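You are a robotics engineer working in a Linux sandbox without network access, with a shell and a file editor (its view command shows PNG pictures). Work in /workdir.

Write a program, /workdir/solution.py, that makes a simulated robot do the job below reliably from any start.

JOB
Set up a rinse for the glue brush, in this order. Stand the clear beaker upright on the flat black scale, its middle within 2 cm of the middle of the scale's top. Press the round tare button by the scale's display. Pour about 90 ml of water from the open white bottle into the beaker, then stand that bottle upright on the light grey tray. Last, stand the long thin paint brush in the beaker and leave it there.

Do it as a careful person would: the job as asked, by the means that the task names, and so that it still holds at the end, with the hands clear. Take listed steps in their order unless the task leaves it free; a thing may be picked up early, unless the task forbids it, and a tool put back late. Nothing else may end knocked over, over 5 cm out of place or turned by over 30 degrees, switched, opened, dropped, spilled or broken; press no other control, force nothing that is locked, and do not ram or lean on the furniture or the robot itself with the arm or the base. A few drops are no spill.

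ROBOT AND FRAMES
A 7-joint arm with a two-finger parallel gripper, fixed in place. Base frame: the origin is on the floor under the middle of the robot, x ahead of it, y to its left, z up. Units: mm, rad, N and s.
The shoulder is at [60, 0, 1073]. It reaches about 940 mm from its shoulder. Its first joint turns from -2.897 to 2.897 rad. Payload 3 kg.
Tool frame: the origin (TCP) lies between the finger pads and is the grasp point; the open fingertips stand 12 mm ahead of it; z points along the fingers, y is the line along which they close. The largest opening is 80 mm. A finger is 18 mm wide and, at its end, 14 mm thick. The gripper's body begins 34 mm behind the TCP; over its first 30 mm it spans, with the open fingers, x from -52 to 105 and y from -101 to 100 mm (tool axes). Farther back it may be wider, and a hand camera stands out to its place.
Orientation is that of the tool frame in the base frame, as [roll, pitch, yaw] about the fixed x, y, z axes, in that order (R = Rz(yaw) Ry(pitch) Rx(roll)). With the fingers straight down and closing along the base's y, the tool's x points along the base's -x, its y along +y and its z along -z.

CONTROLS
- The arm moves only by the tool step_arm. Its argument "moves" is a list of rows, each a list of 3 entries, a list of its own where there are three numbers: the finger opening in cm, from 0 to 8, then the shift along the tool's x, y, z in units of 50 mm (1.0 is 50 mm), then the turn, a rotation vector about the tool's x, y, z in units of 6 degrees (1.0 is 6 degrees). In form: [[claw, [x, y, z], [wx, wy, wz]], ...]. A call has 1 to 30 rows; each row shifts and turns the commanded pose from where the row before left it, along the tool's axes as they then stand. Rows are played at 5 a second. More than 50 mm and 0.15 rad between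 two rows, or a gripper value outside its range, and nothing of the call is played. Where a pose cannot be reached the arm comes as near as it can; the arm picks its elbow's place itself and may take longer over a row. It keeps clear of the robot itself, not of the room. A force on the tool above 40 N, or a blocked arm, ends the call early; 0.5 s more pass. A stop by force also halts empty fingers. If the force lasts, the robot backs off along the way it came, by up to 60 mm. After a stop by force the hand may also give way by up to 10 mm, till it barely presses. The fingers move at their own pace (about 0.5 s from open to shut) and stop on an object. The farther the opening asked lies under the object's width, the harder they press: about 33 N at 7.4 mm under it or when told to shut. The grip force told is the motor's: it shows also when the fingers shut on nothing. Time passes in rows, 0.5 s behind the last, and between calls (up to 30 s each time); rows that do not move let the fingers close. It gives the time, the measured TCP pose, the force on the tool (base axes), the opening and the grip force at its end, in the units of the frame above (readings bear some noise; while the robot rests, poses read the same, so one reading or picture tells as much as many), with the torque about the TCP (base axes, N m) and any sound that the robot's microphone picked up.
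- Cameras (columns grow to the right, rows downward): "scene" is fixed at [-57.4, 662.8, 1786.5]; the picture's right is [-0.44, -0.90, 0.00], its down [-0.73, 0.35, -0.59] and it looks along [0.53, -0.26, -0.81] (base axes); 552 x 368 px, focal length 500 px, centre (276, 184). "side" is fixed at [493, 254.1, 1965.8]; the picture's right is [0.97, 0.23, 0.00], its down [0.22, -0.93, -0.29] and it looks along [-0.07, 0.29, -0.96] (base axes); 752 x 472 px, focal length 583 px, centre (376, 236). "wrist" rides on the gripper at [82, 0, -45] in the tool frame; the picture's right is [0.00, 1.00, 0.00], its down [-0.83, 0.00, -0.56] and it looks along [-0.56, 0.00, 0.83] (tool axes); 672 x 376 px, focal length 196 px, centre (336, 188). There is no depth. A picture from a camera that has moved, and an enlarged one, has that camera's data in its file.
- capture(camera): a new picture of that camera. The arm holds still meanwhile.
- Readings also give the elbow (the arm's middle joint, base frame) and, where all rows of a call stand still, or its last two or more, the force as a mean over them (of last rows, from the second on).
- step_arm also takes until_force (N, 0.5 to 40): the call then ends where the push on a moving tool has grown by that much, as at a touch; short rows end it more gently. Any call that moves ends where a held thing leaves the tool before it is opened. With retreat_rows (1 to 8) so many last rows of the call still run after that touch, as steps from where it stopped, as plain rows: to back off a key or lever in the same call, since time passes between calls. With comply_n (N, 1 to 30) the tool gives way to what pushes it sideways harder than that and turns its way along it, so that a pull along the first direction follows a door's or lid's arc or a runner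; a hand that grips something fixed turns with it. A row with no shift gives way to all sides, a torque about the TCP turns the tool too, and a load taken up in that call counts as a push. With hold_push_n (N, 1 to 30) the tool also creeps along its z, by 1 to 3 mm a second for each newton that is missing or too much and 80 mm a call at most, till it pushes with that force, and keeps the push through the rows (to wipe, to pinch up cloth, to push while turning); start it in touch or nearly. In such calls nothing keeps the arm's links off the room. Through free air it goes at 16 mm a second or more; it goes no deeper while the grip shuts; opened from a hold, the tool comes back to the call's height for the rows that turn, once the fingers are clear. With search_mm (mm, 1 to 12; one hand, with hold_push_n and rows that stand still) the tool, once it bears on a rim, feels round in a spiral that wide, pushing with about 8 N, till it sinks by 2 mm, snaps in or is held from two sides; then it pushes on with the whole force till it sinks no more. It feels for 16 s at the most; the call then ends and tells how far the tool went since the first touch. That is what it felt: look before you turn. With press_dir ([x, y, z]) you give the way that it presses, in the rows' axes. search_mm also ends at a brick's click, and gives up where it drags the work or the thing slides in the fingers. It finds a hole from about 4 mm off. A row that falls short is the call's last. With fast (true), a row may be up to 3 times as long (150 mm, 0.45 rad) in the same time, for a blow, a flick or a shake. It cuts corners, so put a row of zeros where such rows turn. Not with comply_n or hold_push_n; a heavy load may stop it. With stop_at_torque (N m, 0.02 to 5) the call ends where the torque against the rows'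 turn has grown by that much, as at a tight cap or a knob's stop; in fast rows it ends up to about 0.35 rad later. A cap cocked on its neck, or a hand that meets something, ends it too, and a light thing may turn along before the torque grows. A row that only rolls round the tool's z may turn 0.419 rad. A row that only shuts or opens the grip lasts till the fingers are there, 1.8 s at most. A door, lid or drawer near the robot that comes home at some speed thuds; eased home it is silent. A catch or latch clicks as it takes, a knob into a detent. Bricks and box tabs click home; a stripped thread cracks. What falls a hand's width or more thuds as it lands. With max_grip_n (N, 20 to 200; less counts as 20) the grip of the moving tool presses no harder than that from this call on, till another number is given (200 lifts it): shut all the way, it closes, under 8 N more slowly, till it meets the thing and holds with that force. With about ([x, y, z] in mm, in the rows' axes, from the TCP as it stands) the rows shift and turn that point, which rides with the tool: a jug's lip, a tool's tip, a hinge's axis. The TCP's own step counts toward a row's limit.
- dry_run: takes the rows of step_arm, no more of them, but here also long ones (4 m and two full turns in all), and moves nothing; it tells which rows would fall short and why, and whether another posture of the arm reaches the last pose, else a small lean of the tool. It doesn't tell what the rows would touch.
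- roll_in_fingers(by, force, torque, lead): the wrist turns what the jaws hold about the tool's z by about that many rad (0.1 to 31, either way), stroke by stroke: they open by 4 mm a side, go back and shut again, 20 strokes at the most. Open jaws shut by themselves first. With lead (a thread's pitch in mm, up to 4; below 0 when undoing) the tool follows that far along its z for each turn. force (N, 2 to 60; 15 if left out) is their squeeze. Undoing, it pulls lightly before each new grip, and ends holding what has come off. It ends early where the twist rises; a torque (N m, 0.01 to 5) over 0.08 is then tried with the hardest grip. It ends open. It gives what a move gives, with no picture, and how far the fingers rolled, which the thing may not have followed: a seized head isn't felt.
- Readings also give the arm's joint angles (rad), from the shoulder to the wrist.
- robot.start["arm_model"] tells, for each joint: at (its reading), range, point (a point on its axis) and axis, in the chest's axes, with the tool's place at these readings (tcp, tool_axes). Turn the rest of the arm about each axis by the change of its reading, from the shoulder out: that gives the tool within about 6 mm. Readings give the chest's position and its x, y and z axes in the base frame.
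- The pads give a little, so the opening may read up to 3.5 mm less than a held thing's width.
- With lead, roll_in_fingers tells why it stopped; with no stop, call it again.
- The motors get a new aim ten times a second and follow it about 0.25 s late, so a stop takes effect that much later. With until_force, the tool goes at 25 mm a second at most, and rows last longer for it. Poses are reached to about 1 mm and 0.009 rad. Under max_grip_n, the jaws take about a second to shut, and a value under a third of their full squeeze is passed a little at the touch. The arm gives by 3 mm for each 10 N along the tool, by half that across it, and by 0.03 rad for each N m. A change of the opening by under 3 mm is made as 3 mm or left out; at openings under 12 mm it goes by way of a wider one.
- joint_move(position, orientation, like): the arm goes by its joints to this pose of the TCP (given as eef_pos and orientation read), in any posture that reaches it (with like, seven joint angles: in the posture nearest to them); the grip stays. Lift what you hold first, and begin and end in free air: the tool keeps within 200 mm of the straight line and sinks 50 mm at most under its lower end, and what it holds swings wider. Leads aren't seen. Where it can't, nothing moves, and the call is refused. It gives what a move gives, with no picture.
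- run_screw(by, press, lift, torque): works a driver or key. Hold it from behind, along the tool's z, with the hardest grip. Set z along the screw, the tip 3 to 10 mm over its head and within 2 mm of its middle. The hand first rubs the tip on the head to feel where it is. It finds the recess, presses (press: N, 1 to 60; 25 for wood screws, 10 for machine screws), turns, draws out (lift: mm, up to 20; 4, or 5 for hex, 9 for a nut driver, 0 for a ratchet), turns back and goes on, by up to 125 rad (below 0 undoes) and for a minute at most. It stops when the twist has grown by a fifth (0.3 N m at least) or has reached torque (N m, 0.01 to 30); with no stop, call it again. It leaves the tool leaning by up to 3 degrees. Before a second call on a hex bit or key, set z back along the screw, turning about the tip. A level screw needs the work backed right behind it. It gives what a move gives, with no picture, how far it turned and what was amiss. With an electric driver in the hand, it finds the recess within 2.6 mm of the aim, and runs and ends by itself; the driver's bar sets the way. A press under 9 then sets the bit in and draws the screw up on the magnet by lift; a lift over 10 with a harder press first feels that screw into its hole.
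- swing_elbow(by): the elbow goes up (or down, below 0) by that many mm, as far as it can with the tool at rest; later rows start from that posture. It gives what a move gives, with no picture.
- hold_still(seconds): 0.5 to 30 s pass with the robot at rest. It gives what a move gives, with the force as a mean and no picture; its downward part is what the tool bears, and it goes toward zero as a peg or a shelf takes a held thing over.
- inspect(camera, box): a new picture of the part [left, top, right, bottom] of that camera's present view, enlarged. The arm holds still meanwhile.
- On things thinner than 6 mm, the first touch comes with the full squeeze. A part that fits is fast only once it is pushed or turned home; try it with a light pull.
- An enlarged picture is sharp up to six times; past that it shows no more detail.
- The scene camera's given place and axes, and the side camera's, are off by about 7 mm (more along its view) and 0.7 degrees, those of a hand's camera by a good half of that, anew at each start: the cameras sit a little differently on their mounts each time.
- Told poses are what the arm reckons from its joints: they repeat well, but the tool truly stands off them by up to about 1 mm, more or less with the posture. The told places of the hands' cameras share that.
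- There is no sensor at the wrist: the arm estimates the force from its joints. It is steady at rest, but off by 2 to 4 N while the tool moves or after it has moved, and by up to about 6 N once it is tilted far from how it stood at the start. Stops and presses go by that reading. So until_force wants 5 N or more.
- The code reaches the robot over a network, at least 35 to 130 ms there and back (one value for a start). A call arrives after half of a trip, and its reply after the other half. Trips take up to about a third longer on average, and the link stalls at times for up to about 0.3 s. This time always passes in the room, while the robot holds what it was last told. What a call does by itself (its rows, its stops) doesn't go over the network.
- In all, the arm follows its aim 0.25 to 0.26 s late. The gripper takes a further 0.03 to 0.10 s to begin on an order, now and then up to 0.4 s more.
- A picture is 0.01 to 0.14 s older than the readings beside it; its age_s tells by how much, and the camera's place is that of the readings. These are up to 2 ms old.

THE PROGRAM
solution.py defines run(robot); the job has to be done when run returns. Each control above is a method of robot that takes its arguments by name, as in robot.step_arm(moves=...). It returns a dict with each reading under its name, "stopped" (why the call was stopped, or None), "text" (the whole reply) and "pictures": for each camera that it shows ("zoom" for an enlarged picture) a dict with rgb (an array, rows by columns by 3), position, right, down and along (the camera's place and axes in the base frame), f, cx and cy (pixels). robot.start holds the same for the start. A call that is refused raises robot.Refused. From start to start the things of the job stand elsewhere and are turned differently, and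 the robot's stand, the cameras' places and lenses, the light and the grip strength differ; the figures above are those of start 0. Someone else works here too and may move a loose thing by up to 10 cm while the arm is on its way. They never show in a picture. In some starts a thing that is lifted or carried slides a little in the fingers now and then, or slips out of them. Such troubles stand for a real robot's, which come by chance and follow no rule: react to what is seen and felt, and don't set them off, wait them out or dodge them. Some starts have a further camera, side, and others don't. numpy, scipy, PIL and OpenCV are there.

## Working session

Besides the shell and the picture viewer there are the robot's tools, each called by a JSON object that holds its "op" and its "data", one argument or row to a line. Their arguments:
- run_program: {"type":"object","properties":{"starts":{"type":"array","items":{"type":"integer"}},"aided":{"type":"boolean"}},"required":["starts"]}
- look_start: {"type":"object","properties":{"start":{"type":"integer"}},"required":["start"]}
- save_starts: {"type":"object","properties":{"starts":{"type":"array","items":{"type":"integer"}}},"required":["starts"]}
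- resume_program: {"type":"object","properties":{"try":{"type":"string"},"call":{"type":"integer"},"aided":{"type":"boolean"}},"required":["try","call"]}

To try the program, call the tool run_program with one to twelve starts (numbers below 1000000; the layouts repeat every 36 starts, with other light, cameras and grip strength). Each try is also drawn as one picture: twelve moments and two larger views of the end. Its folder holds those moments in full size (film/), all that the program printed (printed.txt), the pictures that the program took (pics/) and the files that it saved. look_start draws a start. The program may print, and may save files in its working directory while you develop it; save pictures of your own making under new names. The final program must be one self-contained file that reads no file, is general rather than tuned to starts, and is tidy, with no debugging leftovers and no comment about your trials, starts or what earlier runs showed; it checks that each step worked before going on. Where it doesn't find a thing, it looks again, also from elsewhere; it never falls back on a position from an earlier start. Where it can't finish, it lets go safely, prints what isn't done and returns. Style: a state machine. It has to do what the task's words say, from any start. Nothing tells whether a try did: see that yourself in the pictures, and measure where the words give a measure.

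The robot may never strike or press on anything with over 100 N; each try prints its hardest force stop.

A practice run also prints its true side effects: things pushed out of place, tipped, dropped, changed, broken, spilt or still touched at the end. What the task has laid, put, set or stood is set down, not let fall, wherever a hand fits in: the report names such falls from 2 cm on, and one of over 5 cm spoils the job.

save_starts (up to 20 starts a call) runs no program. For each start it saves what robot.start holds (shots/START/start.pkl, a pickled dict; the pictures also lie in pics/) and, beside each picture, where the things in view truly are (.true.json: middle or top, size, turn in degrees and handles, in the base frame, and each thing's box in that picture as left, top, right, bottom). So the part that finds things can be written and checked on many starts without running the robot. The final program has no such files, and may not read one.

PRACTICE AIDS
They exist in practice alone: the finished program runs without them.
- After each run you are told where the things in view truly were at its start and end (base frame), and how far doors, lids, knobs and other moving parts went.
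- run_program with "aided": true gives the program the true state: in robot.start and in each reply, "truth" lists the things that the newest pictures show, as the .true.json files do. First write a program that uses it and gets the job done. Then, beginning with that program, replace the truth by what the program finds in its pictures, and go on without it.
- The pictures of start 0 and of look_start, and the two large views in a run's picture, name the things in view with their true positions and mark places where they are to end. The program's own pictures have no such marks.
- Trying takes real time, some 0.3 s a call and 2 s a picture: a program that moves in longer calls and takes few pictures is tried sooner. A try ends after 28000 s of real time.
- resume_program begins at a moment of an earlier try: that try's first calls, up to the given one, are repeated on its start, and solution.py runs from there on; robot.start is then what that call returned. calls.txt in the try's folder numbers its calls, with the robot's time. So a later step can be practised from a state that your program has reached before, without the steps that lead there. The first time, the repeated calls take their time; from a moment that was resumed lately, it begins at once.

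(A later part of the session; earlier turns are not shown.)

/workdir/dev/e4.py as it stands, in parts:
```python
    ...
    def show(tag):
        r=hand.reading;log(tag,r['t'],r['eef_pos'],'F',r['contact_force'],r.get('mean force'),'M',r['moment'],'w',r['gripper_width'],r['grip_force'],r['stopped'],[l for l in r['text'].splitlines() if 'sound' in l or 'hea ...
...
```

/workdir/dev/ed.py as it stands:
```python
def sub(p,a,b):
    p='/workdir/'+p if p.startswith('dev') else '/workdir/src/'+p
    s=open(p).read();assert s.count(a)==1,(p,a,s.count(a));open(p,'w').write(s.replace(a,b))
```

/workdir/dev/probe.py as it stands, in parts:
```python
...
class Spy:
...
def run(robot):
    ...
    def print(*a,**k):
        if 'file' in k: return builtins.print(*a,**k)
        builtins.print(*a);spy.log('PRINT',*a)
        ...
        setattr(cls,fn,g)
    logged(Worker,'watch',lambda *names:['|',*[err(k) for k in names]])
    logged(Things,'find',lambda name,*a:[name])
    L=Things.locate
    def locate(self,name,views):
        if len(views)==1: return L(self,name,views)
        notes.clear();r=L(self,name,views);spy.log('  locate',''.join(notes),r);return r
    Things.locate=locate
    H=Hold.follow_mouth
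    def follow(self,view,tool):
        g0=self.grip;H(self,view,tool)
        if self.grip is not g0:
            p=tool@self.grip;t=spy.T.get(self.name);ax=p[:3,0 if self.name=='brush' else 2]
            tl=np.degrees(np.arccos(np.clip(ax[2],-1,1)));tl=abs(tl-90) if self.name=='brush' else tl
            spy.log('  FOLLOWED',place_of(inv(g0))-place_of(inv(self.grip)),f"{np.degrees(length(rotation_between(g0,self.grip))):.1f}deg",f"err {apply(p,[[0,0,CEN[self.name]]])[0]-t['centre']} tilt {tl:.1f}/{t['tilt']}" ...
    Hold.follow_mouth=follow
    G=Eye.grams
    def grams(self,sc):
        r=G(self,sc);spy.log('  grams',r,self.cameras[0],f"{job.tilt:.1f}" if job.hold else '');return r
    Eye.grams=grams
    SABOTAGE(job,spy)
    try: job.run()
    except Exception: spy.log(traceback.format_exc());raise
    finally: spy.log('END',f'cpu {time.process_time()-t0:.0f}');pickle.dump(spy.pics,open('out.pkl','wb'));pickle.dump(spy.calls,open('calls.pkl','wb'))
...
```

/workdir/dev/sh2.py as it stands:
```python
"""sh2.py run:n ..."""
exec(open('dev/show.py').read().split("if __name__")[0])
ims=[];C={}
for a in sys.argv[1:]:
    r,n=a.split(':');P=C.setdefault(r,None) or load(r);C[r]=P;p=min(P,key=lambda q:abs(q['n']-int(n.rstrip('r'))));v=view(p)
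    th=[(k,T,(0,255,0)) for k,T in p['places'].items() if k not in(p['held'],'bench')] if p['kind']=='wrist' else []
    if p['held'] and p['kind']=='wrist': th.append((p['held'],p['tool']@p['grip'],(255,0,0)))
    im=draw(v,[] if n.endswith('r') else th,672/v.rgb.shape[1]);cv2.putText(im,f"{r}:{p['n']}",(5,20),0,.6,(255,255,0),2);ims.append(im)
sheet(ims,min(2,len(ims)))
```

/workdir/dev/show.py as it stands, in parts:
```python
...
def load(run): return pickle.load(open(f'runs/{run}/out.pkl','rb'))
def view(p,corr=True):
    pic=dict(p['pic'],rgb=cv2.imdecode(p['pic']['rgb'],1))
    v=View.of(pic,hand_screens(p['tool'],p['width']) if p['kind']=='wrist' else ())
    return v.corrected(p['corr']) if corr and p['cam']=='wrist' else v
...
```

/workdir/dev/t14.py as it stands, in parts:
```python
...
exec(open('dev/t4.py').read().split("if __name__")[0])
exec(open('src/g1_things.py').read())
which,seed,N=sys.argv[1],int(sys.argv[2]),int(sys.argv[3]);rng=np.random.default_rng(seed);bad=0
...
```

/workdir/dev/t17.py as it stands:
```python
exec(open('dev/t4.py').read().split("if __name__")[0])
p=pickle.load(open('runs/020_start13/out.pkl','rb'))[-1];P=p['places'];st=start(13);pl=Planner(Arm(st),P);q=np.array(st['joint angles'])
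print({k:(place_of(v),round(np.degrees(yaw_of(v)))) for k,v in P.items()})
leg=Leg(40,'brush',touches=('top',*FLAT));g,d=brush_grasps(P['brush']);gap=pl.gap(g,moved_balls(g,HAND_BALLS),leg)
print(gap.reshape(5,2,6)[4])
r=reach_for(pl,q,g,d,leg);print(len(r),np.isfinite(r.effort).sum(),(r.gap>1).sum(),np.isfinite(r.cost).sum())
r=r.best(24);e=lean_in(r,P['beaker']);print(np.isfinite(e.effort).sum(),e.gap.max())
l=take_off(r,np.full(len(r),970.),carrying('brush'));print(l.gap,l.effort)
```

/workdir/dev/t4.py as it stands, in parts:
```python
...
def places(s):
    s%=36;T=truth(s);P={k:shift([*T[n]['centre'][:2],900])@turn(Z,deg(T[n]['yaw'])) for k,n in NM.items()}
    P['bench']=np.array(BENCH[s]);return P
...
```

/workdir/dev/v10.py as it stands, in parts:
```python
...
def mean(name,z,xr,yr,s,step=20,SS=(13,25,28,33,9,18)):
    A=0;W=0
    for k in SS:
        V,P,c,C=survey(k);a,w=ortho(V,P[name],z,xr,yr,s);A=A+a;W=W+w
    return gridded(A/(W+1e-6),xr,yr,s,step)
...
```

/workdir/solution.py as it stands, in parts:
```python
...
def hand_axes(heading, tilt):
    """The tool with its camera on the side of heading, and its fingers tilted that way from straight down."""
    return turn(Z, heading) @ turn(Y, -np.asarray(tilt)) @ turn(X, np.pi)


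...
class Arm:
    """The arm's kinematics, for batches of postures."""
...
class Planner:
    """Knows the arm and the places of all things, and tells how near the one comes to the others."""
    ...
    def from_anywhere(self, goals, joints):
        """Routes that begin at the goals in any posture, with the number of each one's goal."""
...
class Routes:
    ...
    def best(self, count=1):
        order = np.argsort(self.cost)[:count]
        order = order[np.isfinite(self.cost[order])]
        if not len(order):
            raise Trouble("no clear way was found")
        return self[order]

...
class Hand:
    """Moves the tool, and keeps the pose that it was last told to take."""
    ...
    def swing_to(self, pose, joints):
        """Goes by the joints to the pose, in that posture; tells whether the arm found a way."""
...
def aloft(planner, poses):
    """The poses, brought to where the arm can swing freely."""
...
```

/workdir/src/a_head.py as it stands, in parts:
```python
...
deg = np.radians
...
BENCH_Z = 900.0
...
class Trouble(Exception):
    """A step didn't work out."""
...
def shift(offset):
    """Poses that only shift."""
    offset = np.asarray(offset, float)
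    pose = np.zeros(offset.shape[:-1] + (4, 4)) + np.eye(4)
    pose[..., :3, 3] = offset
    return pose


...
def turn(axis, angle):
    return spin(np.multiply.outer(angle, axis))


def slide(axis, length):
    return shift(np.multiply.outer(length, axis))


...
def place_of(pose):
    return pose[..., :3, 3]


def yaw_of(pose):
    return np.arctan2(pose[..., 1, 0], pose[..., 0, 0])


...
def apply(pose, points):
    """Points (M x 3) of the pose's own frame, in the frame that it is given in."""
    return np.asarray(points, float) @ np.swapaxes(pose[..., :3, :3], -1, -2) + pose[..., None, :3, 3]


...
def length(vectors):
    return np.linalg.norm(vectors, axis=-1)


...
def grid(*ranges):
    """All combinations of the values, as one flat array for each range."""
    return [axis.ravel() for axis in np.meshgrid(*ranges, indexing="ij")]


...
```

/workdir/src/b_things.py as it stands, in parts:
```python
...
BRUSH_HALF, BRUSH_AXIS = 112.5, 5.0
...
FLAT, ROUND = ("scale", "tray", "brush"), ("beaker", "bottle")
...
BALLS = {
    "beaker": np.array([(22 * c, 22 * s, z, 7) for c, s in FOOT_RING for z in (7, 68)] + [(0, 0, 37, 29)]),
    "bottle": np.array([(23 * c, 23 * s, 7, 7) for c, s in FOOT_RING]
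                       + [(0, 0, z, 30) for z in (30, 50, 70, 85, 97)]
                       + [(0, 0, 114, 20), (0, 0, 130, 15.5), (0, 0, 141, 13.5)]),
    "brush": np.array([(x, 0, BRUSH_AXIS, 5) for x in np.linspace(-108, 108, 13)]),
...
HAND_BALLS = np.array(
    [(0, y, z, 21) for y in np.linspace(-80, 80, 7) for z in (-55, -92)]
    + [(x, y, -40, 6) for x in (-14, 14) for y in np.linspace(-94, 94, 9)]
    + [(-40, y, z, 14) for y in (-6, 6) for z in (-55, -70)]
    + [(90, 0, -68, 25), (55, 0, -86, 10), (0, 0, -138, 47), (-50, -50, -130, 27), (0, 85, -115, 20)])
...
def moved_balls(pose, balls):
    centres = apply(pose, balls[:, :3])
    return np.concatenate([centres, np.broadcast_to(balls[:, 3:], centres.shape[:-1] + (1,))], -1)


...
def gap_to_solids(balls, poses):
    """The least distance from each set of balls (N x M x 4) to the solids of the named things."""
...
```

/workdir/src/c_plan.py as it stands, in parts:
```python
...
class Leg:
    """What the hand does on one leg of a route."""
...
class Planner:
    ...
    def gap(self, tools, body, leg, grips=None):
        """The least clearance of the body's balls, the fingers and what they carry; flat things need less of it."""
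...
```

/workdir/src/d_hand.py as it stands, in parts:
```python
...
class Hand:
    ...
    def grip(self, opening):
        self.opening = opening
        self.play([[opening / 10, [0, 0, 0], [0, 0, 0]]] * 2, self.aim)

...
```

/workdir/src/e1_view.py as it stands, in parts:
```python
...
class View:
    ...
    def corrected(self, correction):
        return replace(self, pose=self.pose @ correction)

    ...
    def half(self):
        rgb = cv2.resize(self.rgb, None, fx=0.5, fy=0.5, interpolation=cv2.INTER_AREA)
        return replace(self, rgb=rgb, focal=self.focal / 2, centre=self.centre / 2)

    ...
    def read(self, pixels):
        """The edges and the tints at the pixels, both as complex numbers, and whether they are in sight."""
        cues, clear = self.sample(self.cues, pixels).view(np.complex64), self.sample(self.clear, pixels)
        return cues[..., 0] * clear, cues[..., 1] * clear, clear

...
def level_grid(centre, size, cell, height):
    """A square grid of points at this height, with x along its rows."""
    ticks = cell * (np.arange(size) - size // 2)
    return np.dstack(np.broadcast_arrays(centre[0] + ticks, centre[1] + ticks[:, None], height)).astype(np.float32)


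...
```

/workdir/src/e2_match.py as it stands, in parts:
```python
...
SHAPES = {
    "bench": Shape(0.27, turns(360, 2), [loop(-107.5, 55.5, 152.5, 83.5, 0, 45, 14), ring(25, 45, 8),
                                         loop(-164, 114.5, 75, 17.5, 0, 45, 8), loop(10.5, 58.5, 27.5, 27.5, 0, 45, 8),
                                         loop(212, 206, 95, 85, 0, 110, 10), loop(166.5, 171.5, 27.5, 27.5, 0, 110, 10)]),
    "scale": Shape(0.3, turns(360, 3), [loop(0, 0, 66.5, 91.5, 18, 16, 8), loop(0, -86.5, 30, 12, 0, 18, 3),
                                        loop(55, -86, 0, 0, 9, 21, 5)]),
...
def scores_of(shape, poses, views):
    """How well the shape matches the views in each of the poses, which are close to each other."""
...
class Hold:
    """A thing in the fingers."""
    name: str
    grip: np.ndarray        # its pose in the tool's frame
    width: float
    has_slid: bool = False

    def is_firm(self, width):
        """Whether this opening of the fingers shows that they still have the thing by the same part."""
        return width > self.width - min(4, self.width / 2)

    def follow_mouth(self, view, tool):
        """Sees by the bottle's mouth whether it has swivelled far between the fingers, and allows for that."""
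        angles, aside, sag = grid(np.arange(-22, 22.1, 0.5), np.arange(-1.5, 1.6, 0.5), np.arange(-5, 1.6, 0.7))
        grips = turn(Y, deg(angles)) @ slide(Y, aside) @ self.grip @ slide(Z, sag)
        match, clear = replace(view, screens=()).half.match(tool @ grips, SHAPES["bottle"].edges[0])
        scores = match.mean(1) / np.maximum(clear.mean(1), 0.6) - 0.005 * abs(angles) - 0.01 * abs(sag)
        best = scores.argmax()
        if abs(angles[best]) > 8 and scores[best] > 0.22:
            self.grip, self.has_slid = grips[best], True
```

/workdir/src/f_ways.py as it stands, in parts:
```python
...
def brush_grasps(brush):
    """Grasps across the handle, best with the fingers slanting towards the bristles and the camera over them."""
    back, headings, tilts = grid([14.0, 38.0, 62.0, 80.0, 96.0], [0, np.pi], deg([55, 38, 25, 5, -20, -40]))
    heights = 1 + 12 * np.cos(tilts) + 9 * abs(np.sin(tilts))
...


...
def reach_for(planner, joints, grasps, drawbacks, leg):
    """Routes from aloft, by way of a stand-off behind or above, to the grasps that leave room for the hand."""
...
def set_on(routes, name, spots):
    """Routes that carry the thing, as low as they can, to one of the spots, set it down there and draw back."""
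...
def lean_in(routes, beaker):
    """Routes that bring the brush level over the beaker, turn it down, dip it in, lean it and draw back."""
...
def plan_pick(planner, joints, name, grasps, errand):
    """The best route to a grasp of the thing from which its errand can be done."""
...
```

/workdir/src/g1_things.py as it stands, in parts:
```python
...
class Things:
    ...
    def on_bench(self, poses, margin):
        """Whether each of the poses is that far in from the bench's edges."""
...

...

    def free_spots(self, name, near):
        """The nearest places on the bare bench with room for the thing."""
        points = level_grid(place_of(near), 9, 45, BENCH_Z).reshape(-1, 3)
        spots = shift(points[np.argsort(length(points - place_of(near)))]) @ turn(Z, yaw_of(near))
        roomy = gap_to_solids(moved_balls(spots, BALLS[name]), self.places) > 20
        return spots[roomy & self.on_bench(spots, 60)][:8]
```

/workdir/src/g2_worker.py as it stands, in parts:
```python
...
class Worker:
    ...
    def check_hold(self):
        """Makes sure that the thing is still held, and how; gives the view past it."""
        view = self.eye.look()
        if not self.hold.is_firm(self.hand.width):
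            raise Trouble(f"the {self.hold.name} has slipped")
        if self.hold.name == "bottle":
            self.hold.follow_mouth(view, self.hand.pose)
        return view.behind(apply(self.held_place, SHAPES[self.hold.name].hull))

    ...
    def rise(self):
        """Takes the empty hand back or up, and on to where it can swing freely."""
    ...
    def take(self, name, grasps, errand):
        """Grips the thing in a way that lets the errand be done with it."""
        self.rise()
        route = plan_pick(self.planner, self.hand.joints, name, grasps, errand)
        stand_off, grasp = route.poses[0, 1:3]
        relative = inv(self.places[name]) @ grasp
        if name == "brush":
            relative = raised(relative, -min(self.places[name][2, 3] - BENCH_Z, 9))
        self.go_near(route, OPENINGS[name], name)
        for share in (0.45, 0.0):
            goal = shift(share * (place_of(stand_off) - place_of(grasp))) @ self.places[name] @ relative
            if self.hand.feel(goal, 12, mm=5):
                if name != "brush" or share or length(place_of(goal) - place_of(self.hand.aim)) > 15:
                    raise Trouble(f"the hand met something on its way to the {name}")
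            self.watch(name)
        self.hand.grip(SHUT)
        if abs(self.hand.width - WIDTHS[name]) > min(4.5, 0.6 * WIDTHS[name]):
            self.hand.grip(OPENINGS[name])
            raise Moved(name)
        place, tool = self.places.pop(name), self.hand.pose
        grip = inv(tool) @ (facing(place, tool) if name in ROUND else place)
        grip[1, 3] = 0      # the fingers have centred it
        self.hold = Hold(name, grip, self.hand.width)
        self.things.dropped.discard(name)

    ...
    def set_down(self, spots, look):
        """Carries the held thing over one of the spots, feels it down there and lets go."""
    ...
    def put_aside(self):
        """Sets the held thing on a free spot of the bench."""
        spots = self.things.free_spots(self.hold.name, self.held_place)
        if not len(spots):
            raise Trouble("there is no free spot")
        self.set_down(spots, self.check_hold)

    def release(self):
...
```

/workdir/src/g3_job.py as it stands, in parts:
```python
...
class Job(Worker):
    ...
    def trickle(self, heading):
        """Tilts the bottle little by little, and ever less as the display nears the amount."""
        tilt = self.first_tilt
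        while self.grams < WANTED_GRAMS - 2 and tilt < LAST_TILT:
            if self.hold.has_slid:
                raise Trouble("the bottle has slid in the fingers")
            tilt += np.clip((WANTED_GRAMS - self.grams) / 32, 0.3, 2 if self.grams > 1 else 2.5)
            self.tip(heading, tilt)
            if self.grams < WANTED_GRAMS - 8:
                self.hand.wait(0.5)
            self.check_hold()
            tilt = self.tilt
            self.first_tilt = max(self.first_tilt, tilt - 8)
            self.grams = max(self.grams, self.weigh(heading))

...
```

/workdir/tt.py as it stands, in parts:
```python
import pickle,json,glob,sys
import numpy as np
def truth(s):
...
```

```bash
cd /workdir; cat > dev/v21.py <<'E'
exec(open('dev/show.py').read().split("if __name__")[0])
import os
S=SHAPES['brush']
def track(view,tool,grip):
    angles,along=grid(np.arange(-36,36.1,2),np.arange(-8,8.1,2))
    pivot=shift(apply(grip,[[place_of(inv(grip))[0],0,BRUSH_AXIS]])[0])
    grips=pivot@turn(Y,deg(angles))@inv(pivot)@grip@slide(X,along)
    sc=scores_of(S,tool@grips,[view.half])
    s0=sc[abs(angles)<=4].max()
    sc=sc-0.002*abs(along)
    b=sc.argmax();return angles[b],along[b],sc[b],s0
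if __name__=='__main__':
  for d in sorted(glob.glob('runs/0*')):
    if not os.path.exists(d+'/out.pkl') or int(d[5:8])<15: continue
    P=pickle.load(open(d+'/out.pkl','rb'));out=[]
    for p in P:
        if p['held']=='brush' and p['kind']=='wrist':
            a,l,s,s0=track(view(p),p['tool'],p['grip']);out.append(f"{a:.0f}/{l:.0f}({s*100:.0f},{s0*100:.0f})")
    if out: print(d[5:],*out[::2])
E
time python dev/v21.py
```

```text
015_start1 0/-4(29,30) -2/-2(33,33) 0/-4(30,31) -2/-2(33,34) -2/-2(29,29) -2/-2(33,34) -2/-2(29,30) -2/-2(33,33) 0/-4(30,31) -2/-2(33,34) 0/-4(29,30) -2/-2(33,34)
015_start10 0/-2(29,29) -2/0(39,39) 0/0(41,41) -2/0(40,40) 0/0(41,41) -2/0(40,40) 0/0(41,41) -2/0(41,41) 0/0(41,41) -2/0(41,41) 0/0(39,39) -2/0(41,41)
015_start11 -30/0(8,3) -30/2(18,9) -36/2(14,13)
015_start4 -2/0(26,26) -2/0(34,34) -4/2(31,31) -2/0(34,34) -4/2(30,30) -2/0(33,33) -4/2(30,31) -2/0(33,33) -4/2(30,31) -2/0(34,34) -4/2(31,31) 0/0(32,32)
016_start1 0/0(34,35) 0/0(36,36) 0/0(36,36) 0/0(36,36) 0/0(35,35) 0/0(34,34) 0/0(33,33) 0/0(35,35) 0/0(33,33) 0/0(28,28) -2/0(27,27) 0/0(33,33) 0/0(33,33) 0/0(30,30) 0/0(35,35) 0/0(34,34) 2/0(35,35) 0/0(31,31) 2/0(26,26) 2/0(28,28) 0/2(30,31) 0/2(30,30) 2/2(33,33) 0/2(31,31) 0/2(30,30)
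016_start21 2/-2(22,23) 0/0(35,35) -2/0(37,37) 0/0(36,36) 0/0(34,34) 0/0(33,33) 0/0(29,29) 0/0(27,27) 0/0(26,26) 0/0(33,33) 0/0(35,35) -2/0(29,29) 0/0(35,35) 0/0(28,28) 0/0(25,25) 2/0(27,27) 2/0(29,29) 2/0(35,35) -2/2(35,36)
016_start4 0/0(37,37) 0/0(38,38) 0/0(38,38) 2/-2(37,37) 0/0(35,35) 0/0(34,35) 2/-2(35,35) -2/0(37,37) 0/0(37,37) 0/0(35,35) 0/0(31,31) 0/0(32,32) 0/0(34,34) 0/0(39,39) 0/0(31,31) -2/0(30,30) 0/0(26,26) 0/0(29,29) 0/0(25,25) -2/2(28,28) 0/0(29,29) -4/2(29,29)
018_start0 2/0(32,33) 2/0(36,36) 2/0(37,37) 0/0(32,32) 0/0(28,28) -2/2(32,32) 0/2(39,40) 0/2(42,42) -2/2(41,41) -2/2(43,43)
018_start13 0/0(33,33) 2/0(35,35) 0/0(38,38) 0/0(37,37) 0/0(37,37) 0/0(37,37) 0/0(34,34) 0/0(35,35) -2/0(36,36) -2/0(30,30) 4/0(31,31) 2/0(37,37) 0/0(41,41) -2/2(42,42) -2/2(41,41)
018_start27 24/0(16,15)
018_start28 2/0(32,32) 0/0(36,36) 0/0(35,35) 0/0(33,33) 0/0(32,32) 2/-2(29,30) 0/0(25,25) 0/0(23,23) 0/0(28,28) 0/0(32,32) 0/0(32,32)
018_start30 4/2(23,23) -2/0(24,24) 2/0(24,24) 2/2(21,21) 2/2(23,24) 2/2(23,24) 2/2(17,17) 0/0(19,19) 6/2(14,14) 10/4(16,15) -2/0(17,17)
018_start32 28/0(17,14)
018_start9 26/0(19,17)
019_start13 0/0(32,32) 2/0(34,34) 2/0(35,35) 2/0(33,33) 0/0(33,33) 0/0(36,36) 0/0(35,35) -2/0(29,29) -4/0(33,33) 2/-2(30,30)
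019_start9 24/0(21,18) 26/0(21,19) 26/0(21,19) 24/0(20,18) 24/0(20,19) 26/0(19,17) 20/-2(20,18) 26/0(17,12) 22/0(14,10) 24/2(16,11) 26/-2(18,14) 26/0(22,18) 26/0(24,22) 26/0(25,22)
020_start13 2/0(31,31) 2/0(34,34) -2/2(37,37) 0/0(36,36) 0/0(37,37) 0/0(38,38) 0/0(35,35) 0/0(35,35) 0/0(35,35) 2/-2(32,32)
020_start28 0/0(36,36) 0/0(37,37) 0/0(36,36) 0/0(35,35) -2/0(34,34) 0/0(30,30) 0/0(28,28) 0/0(25,25) 0/0(28,28) -2/2(33,34) 0/0(33,33)
021_start13 2/0(32,32) 2/0(36,36) 2/0(38,38) 2/0(37,37) 0/0(38,38) 0/0(37,37) 2/0(37,37) 0/0(33,33) 0/0(35,35) 0/0(37,37)
021_start22 2/-2(32,33) 2/-2(34,35) 2/-2(34,34) 2/-2(35,36) 2/-2(35,36) 0/-2(35,36) 2/-2(35,35) 2/-2(35,35) 0/-2(36,37) 2/-2(30,31) 0/-2(33,34) 2/-2(38,38) 0/-2(41,41)
021_start25 6/2(21,21) 6/2(23,23) 0/0(24,24) 0/0(34,34) 0/0(33,33) 0/0(33,33) 0/0(30,30) 0/0(33,33) 0/0(31,31) 0/0(26,26) 0/0(26,26) 0/0(28,28) 0/0(34,34) 0/0(32,32)
022_start12 -2/0(35,35) -2/0(36,36) 0/0(35,35) 0/0(35,35) 0/0(37,37) 0/0(34,34) 0/0(28,28) 0/0(29,29) 0/0(28,28) 0/0(31,31) 0/0(30,30)
022_start15 0/0(37,37) -2/2(33,34) 0/0(33,33) -4/2(24,24) 0/0(31,31) 0/0(35,35) 0/0(36,36) 0/0(30,30) 0/0(31,31) 0/0(26,26) 0/0(32,32) 0/0(33,33)
022_start16 0/0(32,32) 0/0(34,34) -2/0(36,36) 0/0(32,32) -2/0(32,32) 2/-2(31,31) 2/-2(34,34) 0/0(37,37) 0/0(40,40) 0/0(42,42) 0/0(43,43)
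022_start19 0/0(31,31) 0/0(33,33) 0/0(31,31) 0/0(31,31) 0/0(29,29) 0/0(29,29) 2/0(28,28) 2/0(36,36) -2/2(32,32) 0/0(32,32)
022_start20 0/0(34,34) 0/0(37,37) 0/0(36,36) 0/0(37,37) 0/0(38,38) 2/0(38,38) 0/0(32,32) 0/0(30,30) 0/0(36,36) 0/0(39,39) 2/0(40,40) 2/0(41,41)
022_start23 2/0(28,28) 0/2(30,31) 0/2(31,31) 2/0(31,31) 0/2(32,33) 2/0(26,26) -2/2(21,22) -2/2(25,26) 2/0(31,31) -2/2(27,27) -2/4(25,26)
022_start24 2/-2(34,35) -18/-2(32,23) -20/2(34,24) -20/0(35,25) -20/0(32,23) -20/2(32,23) -20/2(31,23) -20/2(29,20) -20/2(32,22) -20/0(29,21) -18/0(32,22) -20/2(30,19) -20/0(35,23) -20/2(34,23)
022_start26 2/-2(36,37) 2/-2(37,38) 2/-2(32,32) 2/-2(31,31) 2/-2(31,32) 0/0(34,35) 0/0(40,40) 0/0(40,40) -2/2(42,42) -2/2(44,44)
real	0m16.590s
user	0m15.916s
sys	0m0.505s
```

```bash
cd /workdir; cat dev/mk.sh; cat src/[a-g]*.py > solution.py; cat >> solution.py <<'E'

def run(robot):
    import pickle
    class R:
        start=robot.start;Refused=robot.Refused
        def __getattr__(s,n):
            def f(**k):
                try: return getattr(robot,n)(**k)
                except robot.Refused as e: print('REFUSED',n,np.round(k['position']),np.round(k['orientation'],2),np.round(k['like'],2),'from',np.round(hand.joints,2),e);raise
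            return f
    st=pickle.load(open('/workdir/shots/24/start.pkl','rb')) if False else None
    hand=Hand(R())
    print(robot.start.keys())
    arm=Arm(robot.start);pl=Planner(arm,{})
    point=np.array([20.,655,1040])
    for heading,tilt in ((70,15),(0,5),(-70,15)):
        b=np.arctan2(*(point-arm.shoulder)[1::-1])
        goal=aloft(pl,shift(point)@hand_axes(b+np.pi+deg(heading),deg(tilt)))
        route=pl.from_anywhere(goal[None],hand.joints)[0].best()
        print(hand.swing_to(goal,route.first[0]),hand.joints)
E
```

```text
cd /workdir; cat src/[a-g]*.py > solution.py; [ "$1" = final ] || cat dev/probe.py >> solution.py; python -c "import ast;ast.parse(open('solution.py').read())"; wc -l solution.py
```

{"op": "resume_program", "data": {
  "try": "runs/022_start24",
  "call": 231
}}

```text
start 24: the program ran to its end; ended at 260 s after 3 calls; force stops 0; side effects: none; picture: runs/023_start24/film.png
truly, at the start (base frame, mm): beaker middle [414.0, 406.0, 938.0], turned 112.0 degrees; bench scale middle [615.0, 366.0, 909.0], turned -61.0 degrees; bench scale tare button middle [567.0, 276.0, 919.0], slid to -0.0 (shut 0.0, open 2.0); rinse water bottle middle [321.0, 474.0, 974.0], turned 54.0 degrees; parts tray middle [228.0, 625.0, 905.0], turned 161.0 degrees; small paint brush middle [13.0, 663.0, 905.0], turned 127.0 degrees; lid middle [516.0, 163.0, 908.0], turned -45.0 degrees
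truly, at the end (base frame, mm): beaker middle [615.0, 367.0, 956.0], turned 122.0 degrees; bench scale middle [615.0, 366.0, 909.0], turned -61.0 degrees; bench scale tare button middle [567.0, 276.0, 919.0], slid to -0.0 (shut 0.0, open 2.0); rinse water bottle middle [222.0, 622.0, 980.0], turned -116.0 degrees; parts tray middle [228.0, 625.0, 905.0], turned 161.0 degrees; small paint brush middle [37.0, 636.0, 905.0], turned 127.0 degrees; red emergency stop button middle [285.0, 702.0, 965.0], slid to 0.0 (shut 0.0, open 6.0); blue reset button middle [232.0, 762.0, 950.0], slid to -0.0 (shut 0.0, open 3.0); black camera button middle [197.0, 798.0, 950.0], slid to -0.0 (shut 0.0, open 3.0); white gauge button middle [161.0, 833.0, 950.0], slid to -0.0 (shut 0.0, open 3.0); green glue button middle [126.0, 868.0, 950.0], slid to -0.0 (shut 0.0, open 3.0); transfer switch middle [249.0, 822.0, 954.0], turned to 0.0 degrees (shut 0.0, open 70.0); conveyor switch middle [291.0, 779.0, 954.0], turned to 0.0 degrees (shut 0.0, open 70.0); glue dose dial middle [206.0, 864.0, 954.0], turned to 55.0 degrees (shut 0.0, open 110.0); main switch middle [334.0, 737.0, 954.0], turned to 90.0 degrees (shut 0.0, open 90.0); shuttle switch middle [164.0, 907.0, 954.0], turned to 0.0 degrees (shut 0.0, open 70.0)
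truly, parts that move: bench scale tare button slides from 0 (shut) to 2 (open) mm: -0 at the start, -0 to 1.5 on the way, -0 at the end; purple start button slides from 0 (shut) to 3 (open) mm: -0 at the start, -0 to -0 on the way, -0 at the end; cure time dial turns from 0 (shut) to 110 (open) degrees: 0 at the start, 0 to 0 on the way, 0 at the end; curing drawer slides from 0 (shut) to 115 (open) mm: 0 at the start, 0 to 0 on the way, 0 at the end; red emergency stop button slides from 0 (shut) to 6 (open) mm: 0 at the start, 0 to 0 on the way, 0 at the end; main switch turns from 0 (shut) to 90 (open) degrees: 90 at the start, 90 to 90 on the way, 90 at the end; conveyor switch turns from 0 (shut) to 70 (open) degrees: 0 at the start, 0 to 0 on the way, 0 at the end; blue reset button slides from 0 (shut) to 3 (open) mm: -0 at the start, -0 to -0 on the way, -0 at the end
dict_keys(['stopped', 'text', 't', 'eef_pos', 'orientation', 'contact_force', 'moment', 'gripper_width', 'grip_force', 'joint angles', 'elbow', "joints allow a turn about the tool's z of", 'chest position', 'chest axes', 'pictures', 'arm_model'])
REFUSED joint_move [  25.  579. 1210.] [ 3.14 -0.26 -0.29] [-0.27 -0.52  1.65  1.54  0.25  1.59 -1.47] from [ 0.09  1.03  1.97  1.94 -0.91  1.26 -3.18] it found no way there; nothing moved
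False [ 0.093  1.035  1.967  1.936 -0.913  1.264 -3.176]
True [-0.401 -0.365  1.799  1.525  0.339  1.618 -0.236]
True [-0.459 -0.504  1.658  1.503  0.698  1.766  0.831]
```

```bash
cd /workdir; sed -i "s#runs/020_start13/out.pkl#runs/022_start24/out.pkl#; s#start(13)#start(24)#" dev/t17.py; sed -i 's/print(gap.reshape(5,2,6)\[4\])/print(gap.reshape(5,12))/' dev/t17.py; python dev/t17.py; python dev/sh2.py 022_start24:343 022_start24:346 022_start24:349 022_start24:403
```

```text
{'bench': (array([284.4, 703.1, 900. ]), -45), 'scale': (array([615.7, 366.4, 900. ]), -61), 'tray': (array([228.7, 624.9, 900. ]), 160), 'bottle': (array([225.2, 617.9, 907. ]), 0), 'beaker': (array([614.7, 367.1, 918. ]), 0), 'brush': (array([546.7, 517.5, 900. ]), -60)}
[[-27.  -27.  -25.6 -13.1   4.5 -25.   -9.6  10.   11.3  -2.9 -25.  -25. ]
 [-27.  -27.  -25.6 -21.  -10.4 -19.1   0.   -2.8  -7.2 -21.  -25.  -24.1]
 [-27.  -27.  -25.6 -21.  -21.  -17.6  -8.8 -19.  -21.  -21.  -21.  -21. ]
 [-29.5 -27.  -25.6 -21.  -21.  -21.  -21.  -21.  -21.  -21.  -21.  -21. ]
 [-33.5 -27.  -25.6 -21.  -21.  -21.  -21.  -21.  -21.  -21.  -21.  -24.7]]
8 6 7 5
138 11.30279541015625
[11.3 11.3 10.   4.5  1.1] [6.  6.4 6.7 4.9 6.4]
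```

View /workdir/dev/out.png

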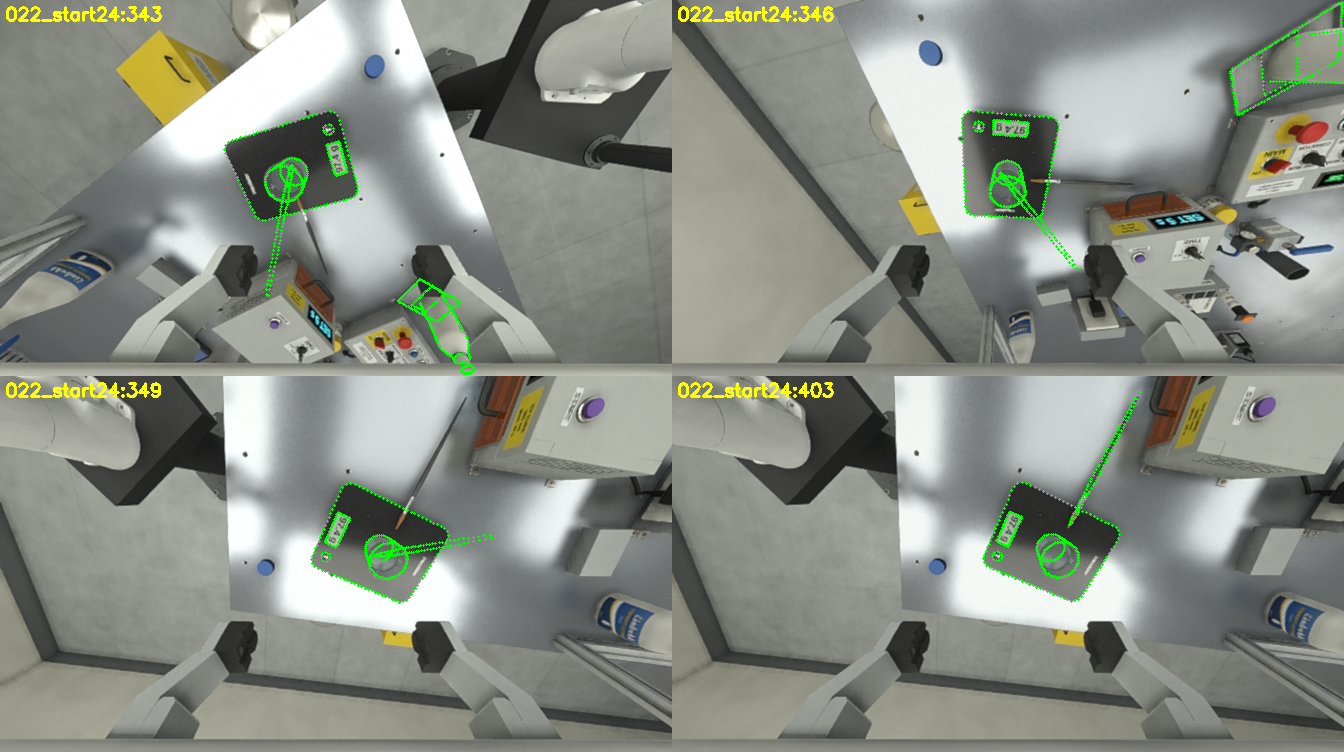

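```bash
cd /workdir; cat > dev/t18.py <<'E'
exec(open('dev/t4.py').read().split("if __name__")[0])
p=pickle.load(open('runs/022_start24/out.pkl','rb'))[-1];P=p['places'];st=start(24);pl=Planner(Arm(st),P)
C=pickle.load(open('runs/022_start24/calls.pkl','rb'));q=np.array([c for c in C if c['joint angles']][-1]['joint angles'])
for q in (q,np.array(st['joint angles'])):
  for touches in (('top',*FLAT),('top',)):
    leg=Leg(40,'brush',touches=touches);g,d=brush_grasps(P['brush']);gap=pl.gap(g,moved_balls(g,HAND_BALLS),leg)
    r=reach_for(pl,q,g,d,leg);print(len(r),np.isfinite(r.effort).sum(),(r.gap>1).sum(),np.isfinite(r.cost).sum(),r.gap)
    r=r.best(24);e=lean_in(r,P['beaker']);print(np.isfinite(e.effort).sum(),e.gap.max(),np.isfinite(e.cost).sum())
    print((np.isfinite(e.effort)&(e.gap>1)).sum(), (e.gap>1).sum())
E
python dev/t18.py
```

```text
8 6 7 5 [130.3 188.8   0.4   4.5   1.1  10.   11.3  11.3]
138 11.30279541015625 0
0 214
8 6 7 5 [130.3 188.8   0.4   4.5   1.1  10.   11.3  11.3]
138 11.30279541015625 0
0 214
8 6 7 5 [130.3 180.6   0.4   4.5   1.1  10.   11.3  11.3]
138 11.30279541015625 0
0 214
8 6 7 5 [130.3 180.6   0.4   4.5   1.1  10.   11.3  11.3]
138 11.30279541015625 0
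0 214
```

```bash
cd /workdir; grep -E "STOP|PRINT|STATE" runs/022_start19/log.txt | cut -c1-250; python - <<'E'
import pickle,numpy as np
C=pickle.load(open('runs/022_start19/calls.pkl','rb'))
for c in C:
    if 75<=c['n']<=86 or (c['contact_force'] and np.linalg.norm(c['contact_force'])>9):
        b=c['T'].get('bottle')
        print(c['n'],c['name'],round(c['t'],1),c['eef_pos'],c['contact_force'],c['gripper_width'],(c['stopped'] or '')[:50],'| bottle',b['centre'],b['tilt'])
print(C[78]['text'])
E
cat runs/022_start19/printed.txt
```

```text
[0 0s] STATE survey cpu 0
[18 27s] STATE take_beaker cpu 27
[28 64s] STATE place_beaker cpu 31
[49 82s] STOP step_arm stopped in row 27: the force on the tool changed by as much as was asked; the commanded pose now lies on the r [664.1, 314.8, 973.3] [-0.9, 0.4, 1.6] 58.3
[52 85s] STATE tare cpu 32
[63 101s] STOP step_arm stopped in row 12: the force on the tool changed by as much as was asked; the commanded pose now lies on the r [665.1, 214.2, 932.3] [0.6, -1.0, 2.7] 0.0
[65 103s] STATE take_bottle cpu 33
[76 121s] STATE pour cpu 37
[79 123s] STOP step_arm stopped in row 1: the held thing left the tool; the commanded pose is now the measured one [364.1, 190.2, 1026.4] [-3.6, 3.1, 2.9] 41.5
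[79 123s] PRINT pour: the arm stopped short (stopped in row 1: the held thing left the tool; the commanded pose is now the measured one)
[79 123s] STATE recover cpu 37
[81 126s] STOP step_arm stopped in row 3: the force on the tool changed by as much as was asked; the commanded pose now lies on the ro [364.0, 190.5, 1027.9] [-4.9, 1.8, 6.0] 38.8
[93 140s] STATE take_bottle cpu 38
[103 158s] STATE pour cpu 42
[199 218s] PRINT poured 90.4 g
[199 218s] STATE place_bottle cpu 47
[226 241s] STOP step_arm stopped in row 23: the force on the tool changed by as much as was asked; the commanded pose now lies on the r [220.8, 536.4, 991.6] [0.6, -1.7, 1.6] 57.7
[229 244s] STATE take_brush cpu 49
[240 261s] STOP step_arm stopped in row 1: the force on the tool passed its limit at 40 N (the readings are from after the stop); the c [259.3, 373.7, 915.6] [-1.0, 0.1, 1.7] 12.7
[241 263s] PRINT take_brush: the brush isn't where it was
[241 263s] STATE recover cpu 54
[251 276s] STATE take_brush cpu 54
[261 291s] STATE place_brush cpu 58
[303 324s] STATE check cpu 60
[322 349s] PRINT all done
75 capture 119.2 None None None  | bottle [364.0, 190.0, 974.0] 0
76 step_arm 120.6 [364.4, 190.3, 984.8] [-2.6, 2.9, -2.9] 59.2  | bottle [364.0, 190.0, 974.0] 0
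77 step_arm 122.0 [364.3, 190.9, 1024.2] [-2.0, 2.2, -3.9] 60.8  | bottle [362.0, 191.0, 985.0] 9
78 capture 122.0 None None None  | bottle [353.0, 193.0, 976.0] 8
79 step_arm 122.9 [364.1, 190.2, 1026.4] [-3.6, 3.1, 2.9] 41.5 stopped in row 1: the held thing left the tool; th | bottle [359.0, 196.0, 976.0] 7
80 hold_still 124.5 [363.8, 190.2, 1026.4] [-4.7, 3.7, 5.5] 41.5  | bottle [359.0, 196.0, 976.0] 7
81 step_arm 125.6 [364.0, 190.5, 1027.9] [-4.9, 1.8, 6.0] 38.8 stopped in row 3: the force on the tool changed by | bottle [359.0, 198.0, 975.0] 5
82 step_arm 127.2 [363.7, 190.6, 1027.8] [-0.1, 3.2, -1.7] 80.0  | bottle [357.0, 197.0, 974.0] 0
83 step_arm 129.0 [348.1, 284.1, 1080.5] [-1.2, 0.6, -2.7] 80.0  | bottle [357.0, 197.0, 974.0] 0
84 step_arm 130.6 [347.5, 283.3, 1209.1] [-1.8, 2.2, -2.4] 80.0  | bottle [357.0, 197.0, 974.0] 0
85 joint_move 132.5 [400.0, 211.4, 1210.3] [-2.2, 2.7, -0.9] 80.0  | bottle [357.0, 197.0, 974.0] 0
86 step_arm 133.5 [400.0, 211.5, 1210.3] [-2.0, 2.8, -1.0] 80.0  | bottle [357.0, 197.0, 974.0] 0
t: 122.9
eef_pos: [364.1, 190.2, 1026.4]
orientation: [3.122, -1.063, -1.382]
contact_force: [-3.6, 3.1, 2.9]
moment: [-0.32, -0.11, 0.19]
gripper_width: 41.5
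grip_force: 20.2
joint angles: [0.271, -0.079, 0.667, 2.384, -0.651, 1.663, -0.593]
elbow: [85.1, 60.0, 1393.0]
joints allow a turn about the tool's z of: [2.618, -2.967]
chest position: [0.1, -0.0, 1072.9]
chest axes: [[1.0, 0.0, -0.0001], [0.0, 1.0, -0.0001], [0.0001, 0.0001, 1.0]]
stopped in row 1: the held thing left the tool; the commanded pose is now the measured one
pour: the arm stopped short (stopped in row 1: the held thing left the tool; the commanded pose is now the measured one)
poured 90.4 g
take_brush: the brush isn't where it was
all done
```

```bash
cd /workdir; python - <<'E'
import pickle,numpy as np
C=pickle.load(open('runs/022_start19/calls.pkl','rb'))
for c in C:
    if 236<=c['n']<=243 or 258<=c['n']<=263:
        b=c['T'].get('brush')
        print(c['n'],c['name'],round(c['t'],1),c['eef_pos'],c['orientation'],c['contact_force'],c['gripper_width'],(c['stopped'] or '')[:50],'| brush',b['centre'],b['yaw'],b['tilt'],b['foot_top_z'])
print(C[239]['text'])
E
python dev/sh2.py 022_start19:239 022_start19:260
```

```text
236 step_arm 256.7 [279.1, 380.4, 960.1] [-3.136, -0.44, -2.796] [-0.5, 0.0, 0.1] 39.7  | brush [247.0, 370.0, 905.0] -160.0 0 [900.0, 910.0]
237 capture 256.7 None None None None  | brush [247.0, 370.0, 905.0] -160.0 0 [900.0, 910.0]
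238 step_arm 259.5 [260.1, 373.4, 915.5] [-3.136, -0.438, -2.796] [0.8, -2.2, 1.3] 39.4  | brush [247.0, 370.0, 905.0] -160.0 0 [900.0, 910.0]
239 capture 259.5 None None None None  | brush [247.0, 370.0, 905.0] -160.0 0 [900.0, 910.0]
240 step_arm 261.4 [259.3, 373.7, 915.6] [-3.14, -0.44, -2.794] [-1.0, 0.1, 1.7] 12.7 stopped in row 1: the force on the tool passed its | brush [247.0, 370.0, 905.0] -160.0 0 [900.0, 910.0]
241 step_arm 262.6 [259.3, 373.6, 915.6] [-3.14, -0.44, -2.794] [-0.6, 0.0, 0.3] 39.7  | brush [247.0, 370.0, 905.0] -160.0 0 [900.0, 910.0]
242 step_arm 265.4 [281.9, 382.8, 1210.3] [-3.14, -0.44, -2.796] [-0.4, 0.4, -1.7] 39.7  | brush [247.0, 370.0, 905.0] -160.0 0 [900.0, 910.0]
243 joint_move 268.5 [247.6, 369.5, 1210.1] [3.14, -0.256, -0.817] [-1.6, -0.4, -1.2] 39.7  | brush [247.0, 370.0, 905.0] -160.0 0 [900.0, 910.0]
258 capture 286.7 None None None None  | brush [247.0, 370.0, 905.0] -160.0 0 [900.0, 910.0]
259 step_arm 289.5 [260.3, 374.1, 915.3] [3.142, -0.438, -2.795] [-1.0, -0.4, -2.1] 39.7  | brush [247.0, 370.0, 905.0] -160.0 0 [900.0, 910.0]
260 capture 289.5 None None None None  | brush [247.0, 370.0, 905.0] -160.0 0 [900.0, 910.0]
261 step_arm 291.4 [260.2, 374.1, 915.3] [3.142, -0.438, -2.795] [-1.2, -0.4, -2.3] 6.5  | brush [247.0, 370.0, 905.0] -160.0 1 [900.0, 910.0]
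262 step_arm 292.8 [260.6, 374.1, 957.1] [3.14, -0.434, -2.794] [-1.7, -0.9, -1.3] 6.5  | brush [247.0, 370.0, 947.0] -160.0 1 [941.0, 952.0]
263 capture 292.8 None None None None  | brush [247.0, 370.0, 946.0] -160.0 1 [941.0, 952.0]
t: 261.4
eef_pos: [259.3, 373.7, 915.6]
orientation: [-3.14, -0.44, -2.794]
contact_force: [-1.0, 0.1, 1.7]
mean force: [0.53, -1.32, 3.81]
moment: [-0.04, -0.09, 0.21]
gripper_width: 12.7
grip_force: 0.0
joint angles: [0.834, 0.075, 0.154, 2.384, 0.283, 1.063, 0.456]
elbow: [121.1, 86.2, 1381.9]
joints allow a turn about the tool's z of: [1.571, -4.014]
chest position: [0.1, -0.1, 1072.9]
chest axes: [[1.0, 0.0, 0.0], [0.0, 1.0, 0.0], [0.0, 0.0, 1.0]]
stops so far: 1, the hardest at 40 N
stopped in row 1: the force on the tool passed its limit at 40 N (the readings are from after the stop); the commanded pose is now the measured one
```

View /workdir/dev/out.png

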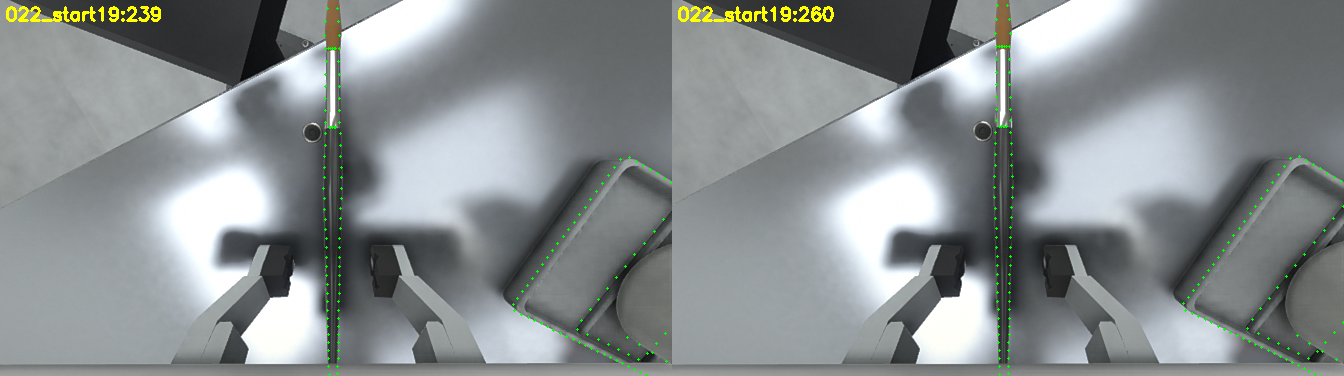

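```bash
cd /workdir; cat > /tmp/e.py <<'E'
exec(open('dev/ed.py').read())
s=open('src/e2_match.py').read()
i=s.index('    has_slid: bool = False')
s=s[:i]+'''
    def is_firm(self, width):
        """Whether this opening of the fingers shows that they still have the thing by the same part."""
        return width > self.width - min(4, self.width / 2)

    def has_swivelled(self, view, tool):
        """Whether the view shows that the thing has turned far between the fingers; the grip is then corrected."""
        judge = {"bottle": self.swivel_by_mouth, "brush": self.swivel_by_bristles}.get(self.name)
        grip = judge and judge(view, tool)
        if grip is not None:
            self.grip = grip
        return grip is not None

    def swivel_by_mouth(self, view, tool):
        angles, aside, sag = grid(np.arange(-22, 22.1, 0.5), np.arange(-1.5, 1.6, 0.5), np.arange(-5, 1.6, 0.7))
        grips = turn(Y, deg(angles)) @ slide(Y, aside) @ self.grip @ slide(Z, sag)
        match, clear = replace(view, screens=()).half.match(tool @ grips, SHAPES["bottle"].edges[0])
        scores = match.mean(1) / np.maximum(clear.mean(1), 0.6) - 0.005 * abs(angles) - 0.01 * abs(sag)
        best = scores.argmax()
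        return grips[best] if abs(angles[best]) > 8 and scores[best] > 0.22 else None

    def swivel_by_bristles(self, view, tool):
        angles, along = grid(np.arange(-40, 41, 2), np.arange(-8, 9, 2))
        pivot = shift(apply(self.grip, [[inv(self.grip)[0, 3], 0, BRUSH_AXIS]])[0])
        grips = pivot @ turn(Y, deg(angles)) @ inv(pivot) @ self.grip @ slide(X, along)
        scores = scores_of(SHAPES["brush"], tool @ grips, [view.half]) - 0.002 * abs(along)
        return grips[scores.argmax()] if scores.max() > max(0.25, scores[abs(angles) <= 4].max() + 0.05) else None
'''
open('src/e2_match.py','w').write(s)
sub('g2_worker.py','''        if self.hold.name == "bottle":
            self.hold.follow_mouth(view, self.hand.pose)
''','''        if self.hold.has_swivelled(view, self.hand.pose):
            raise Trouble(f"the {self.hold.name} has swivelled in the fingers")
''')
sub('g3_job.py','''            if self.hold.has_slid:
                raise Trouble("the bottle has slid in the fingers")
''','')
sub('g2_worker.py','''        """Grips the thing in a way that lets the errand be done with it."""
        self.rise()
        route = plan_pick(self.planner, self.hand.joints, name, grasps, errand)
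''','''        """Grips the thing in a way that lets the errand be done with it or, failing that, lets it be put aside."""
        self.rise()
        plan = partial(plan_pick, self.planner, self.hand.joints, name, grasps)
        try:
            route = plan(errand)
        except Trouble:
            route = plan(lambda routes: set_on(routes, name, self.things.free_spots(name, self.places[name])))
''')
sub('g2_worker.py','''        spots = self.things.free_spots(self.hold.name, self.held_place)
        if not len(spots):
            raise Trouble("there is no free spot")
        self.set_down(spots, self.check_hold)
''','''        self.set_down(self.things.free_spots(self.hold.name, self.held_place), self.check_hold)
''')
s=open('src/g1_things.py').read()
i=s.index('    def free_spots')
s=s[:i]+'''    def free_spots(self, name, near):
        """Some places on the bare bench for the thing, as near and with as much room round them as can be."""
        spots = shift(level_grid(place_of(near), 11, 45, BENCH_Z).reshape(-1, 3)) @ turn(Z, yaw_of(near))
        others = {other: place for other, place in self.places.items() if other != name}
        room = gap_to_solids(moved_balls(spots, BALLS[name]), others)
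        order = np.argsort(length(place_of(spots) - place_of(near)) + 3 * np.maximum(70 - room, 0))
        free = ((room > 20) & self.on_bench(spots, 60))[order]
        if not free.any():
            raise Trouble("there is no free spot")
        return spots[order[free][:8]]

'''
open('src/g1_things.py','w').write(s)
s=open('dev/probe.py').read()
s=s.replace("H=Hold.follow_mouth","H=Hold.has_swivelled").replace("g0=self.grip;H(self,view,tool)","g0=self.grip;res=H(self,view,tool)").replace("    Hold.follow_mouth=follow","        return res\n    Hold.has_swivelled=follow")
open('dev/probe.py','w').write(s)
E
python /tmp/e.py; sh dev/mk.sh; cat dev/sabmk.py; cat dev/t14.py; cat dev/t4.py | head -20
```

```text
1760 solution.py
import sys,pickle
K={}
for a in sys.argv[1:]:
    s,k=a.split(':');st=pickle.load(open(f'shots/{s}/start.pkl','rb'));K[tuple(int(round(v)) for v in st['eef_pos'])]=k
open('solution.py','a').write(f'KINDS={K!r}\n'+open('dev/sab.py').read());print(K)
"""planning after random nudges"""
exec(open('dev/t4.py').read().split("if __name__")[0])
exec(open('src/g1_things.py').read())
which,seed,N=sys.argv[1],int(sys.argv[2]),int(sys.argv[3]);rng=np.random.default_rng(seed);bad=0
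for i in range(N):
    s=int(rng.integers(36));st=start(s);P=places(s);pl=Planner(Arm(st),P);q=np.array(st['joint angles']);th=Things();th.places=P
    spot=raised(P['scale'],18);tray=raised(P['tray'],7)
    if which!='beaker': P['beaker']=spot
    if which=='brush': P['bottle']=tray
    was=P.pop(which)
    while True:
        a,d=rng.uniform(0,6.3),rng.uniform(40,100);new=shift([d*np.cos(a),d*np.sin(a),0])@was@turn(Z,rng.uniform(-.3,.3))
        if th.on_bench(new[None],40)[0] and gap_to_solids(moved_balls(new[None],BALLS[which]),P)[0]>6: break
    free=gap_to_solids(moved_balls(new[None],BALLS[which]),P)[0];P[which]=new
    def bot(r):
        r=pour_from(r,P['scale'],P['beaker']);return set_on(r[np.argsort(r.cost)[:8]],'bottle',tray[None])
    gs,on=dict(beaker=(beaker_grasps,lambda r:set_on(r,'beaker',spot[None])),bottle=(bottle_grasps,bot),brush=(brush_grasps,lambda r:lean_in(r,P['beaker'])))[which];t=time.time()
    try:
        r=plan_pick(pl,q,which,gs,on)
        if r.gap[0]<8: print(s,which,place_of(new),f'free {free:.0f} gap {r.gap[0]:.0f} {time.time()-t:.0f}s',flush=True)
    except Trouble as e: bad+=1;print(s,which,place_of(new),f'yaw {np.degrees(yaw_of(new)):.0f} free {free:.0f} FAIL',e,flush=True)
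print(which,bad,'of',N)
import sys,time;sys.path.insert(0,'dev');sys.path.insert(0,'.')
exec(''.join(open('src/'+f).read() for f in ['a_head.py','b_things.py','c_plan.py','e1_view.py','e2_match.py','f_ways.py']))
from tt import truth,start
import pickle,os
np.set_printoptions(precision=1,suppress=True,linewidth=200)
NM={'beaker':'beaker','scale':'bench scale','bottle':'rinse water bottle','tray':'parts tray','brush':'small paint brush'}
BENCH=pickle.load(open('dev/bench.pkl','rb'))
def places(s):
    s%=36;T=truth(s);P={k:shift([*T[n]['centre'][:2],900])@turn(Z,deg(T[n]['yaw'])) for k,n in NM.items()}
    P['bench']=np.array(BENCH[s]);return P
if __name__=='__main__':
  for s in map(int,sys.argv[1:]) if len(sys.argv)>1 else range(36):
    st=start(s);P=places(s);pl=Planner(Arm(st),P);q=np.array(st['joint angles']);out=[]
    spot=raised(P['scale'],18);tray=raised(P['tray'],7)
    def bot(r):
        r=pour_from(r,P['scale'],P['beaker'])
        return set_on(r[np.argsort(r.cost)[:8]],'bottle',tray)
    for name,gs,on,dest in [('beaker',beaker_grasps,lambda r:set_on(r,'beaker',spot),spot),('bottle',bottle_grasps,bot,tray),('brush',brush_grasps,lambda r:lean_in(r,P['beaker']),None)]:
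        t=time.time()
        try:
```

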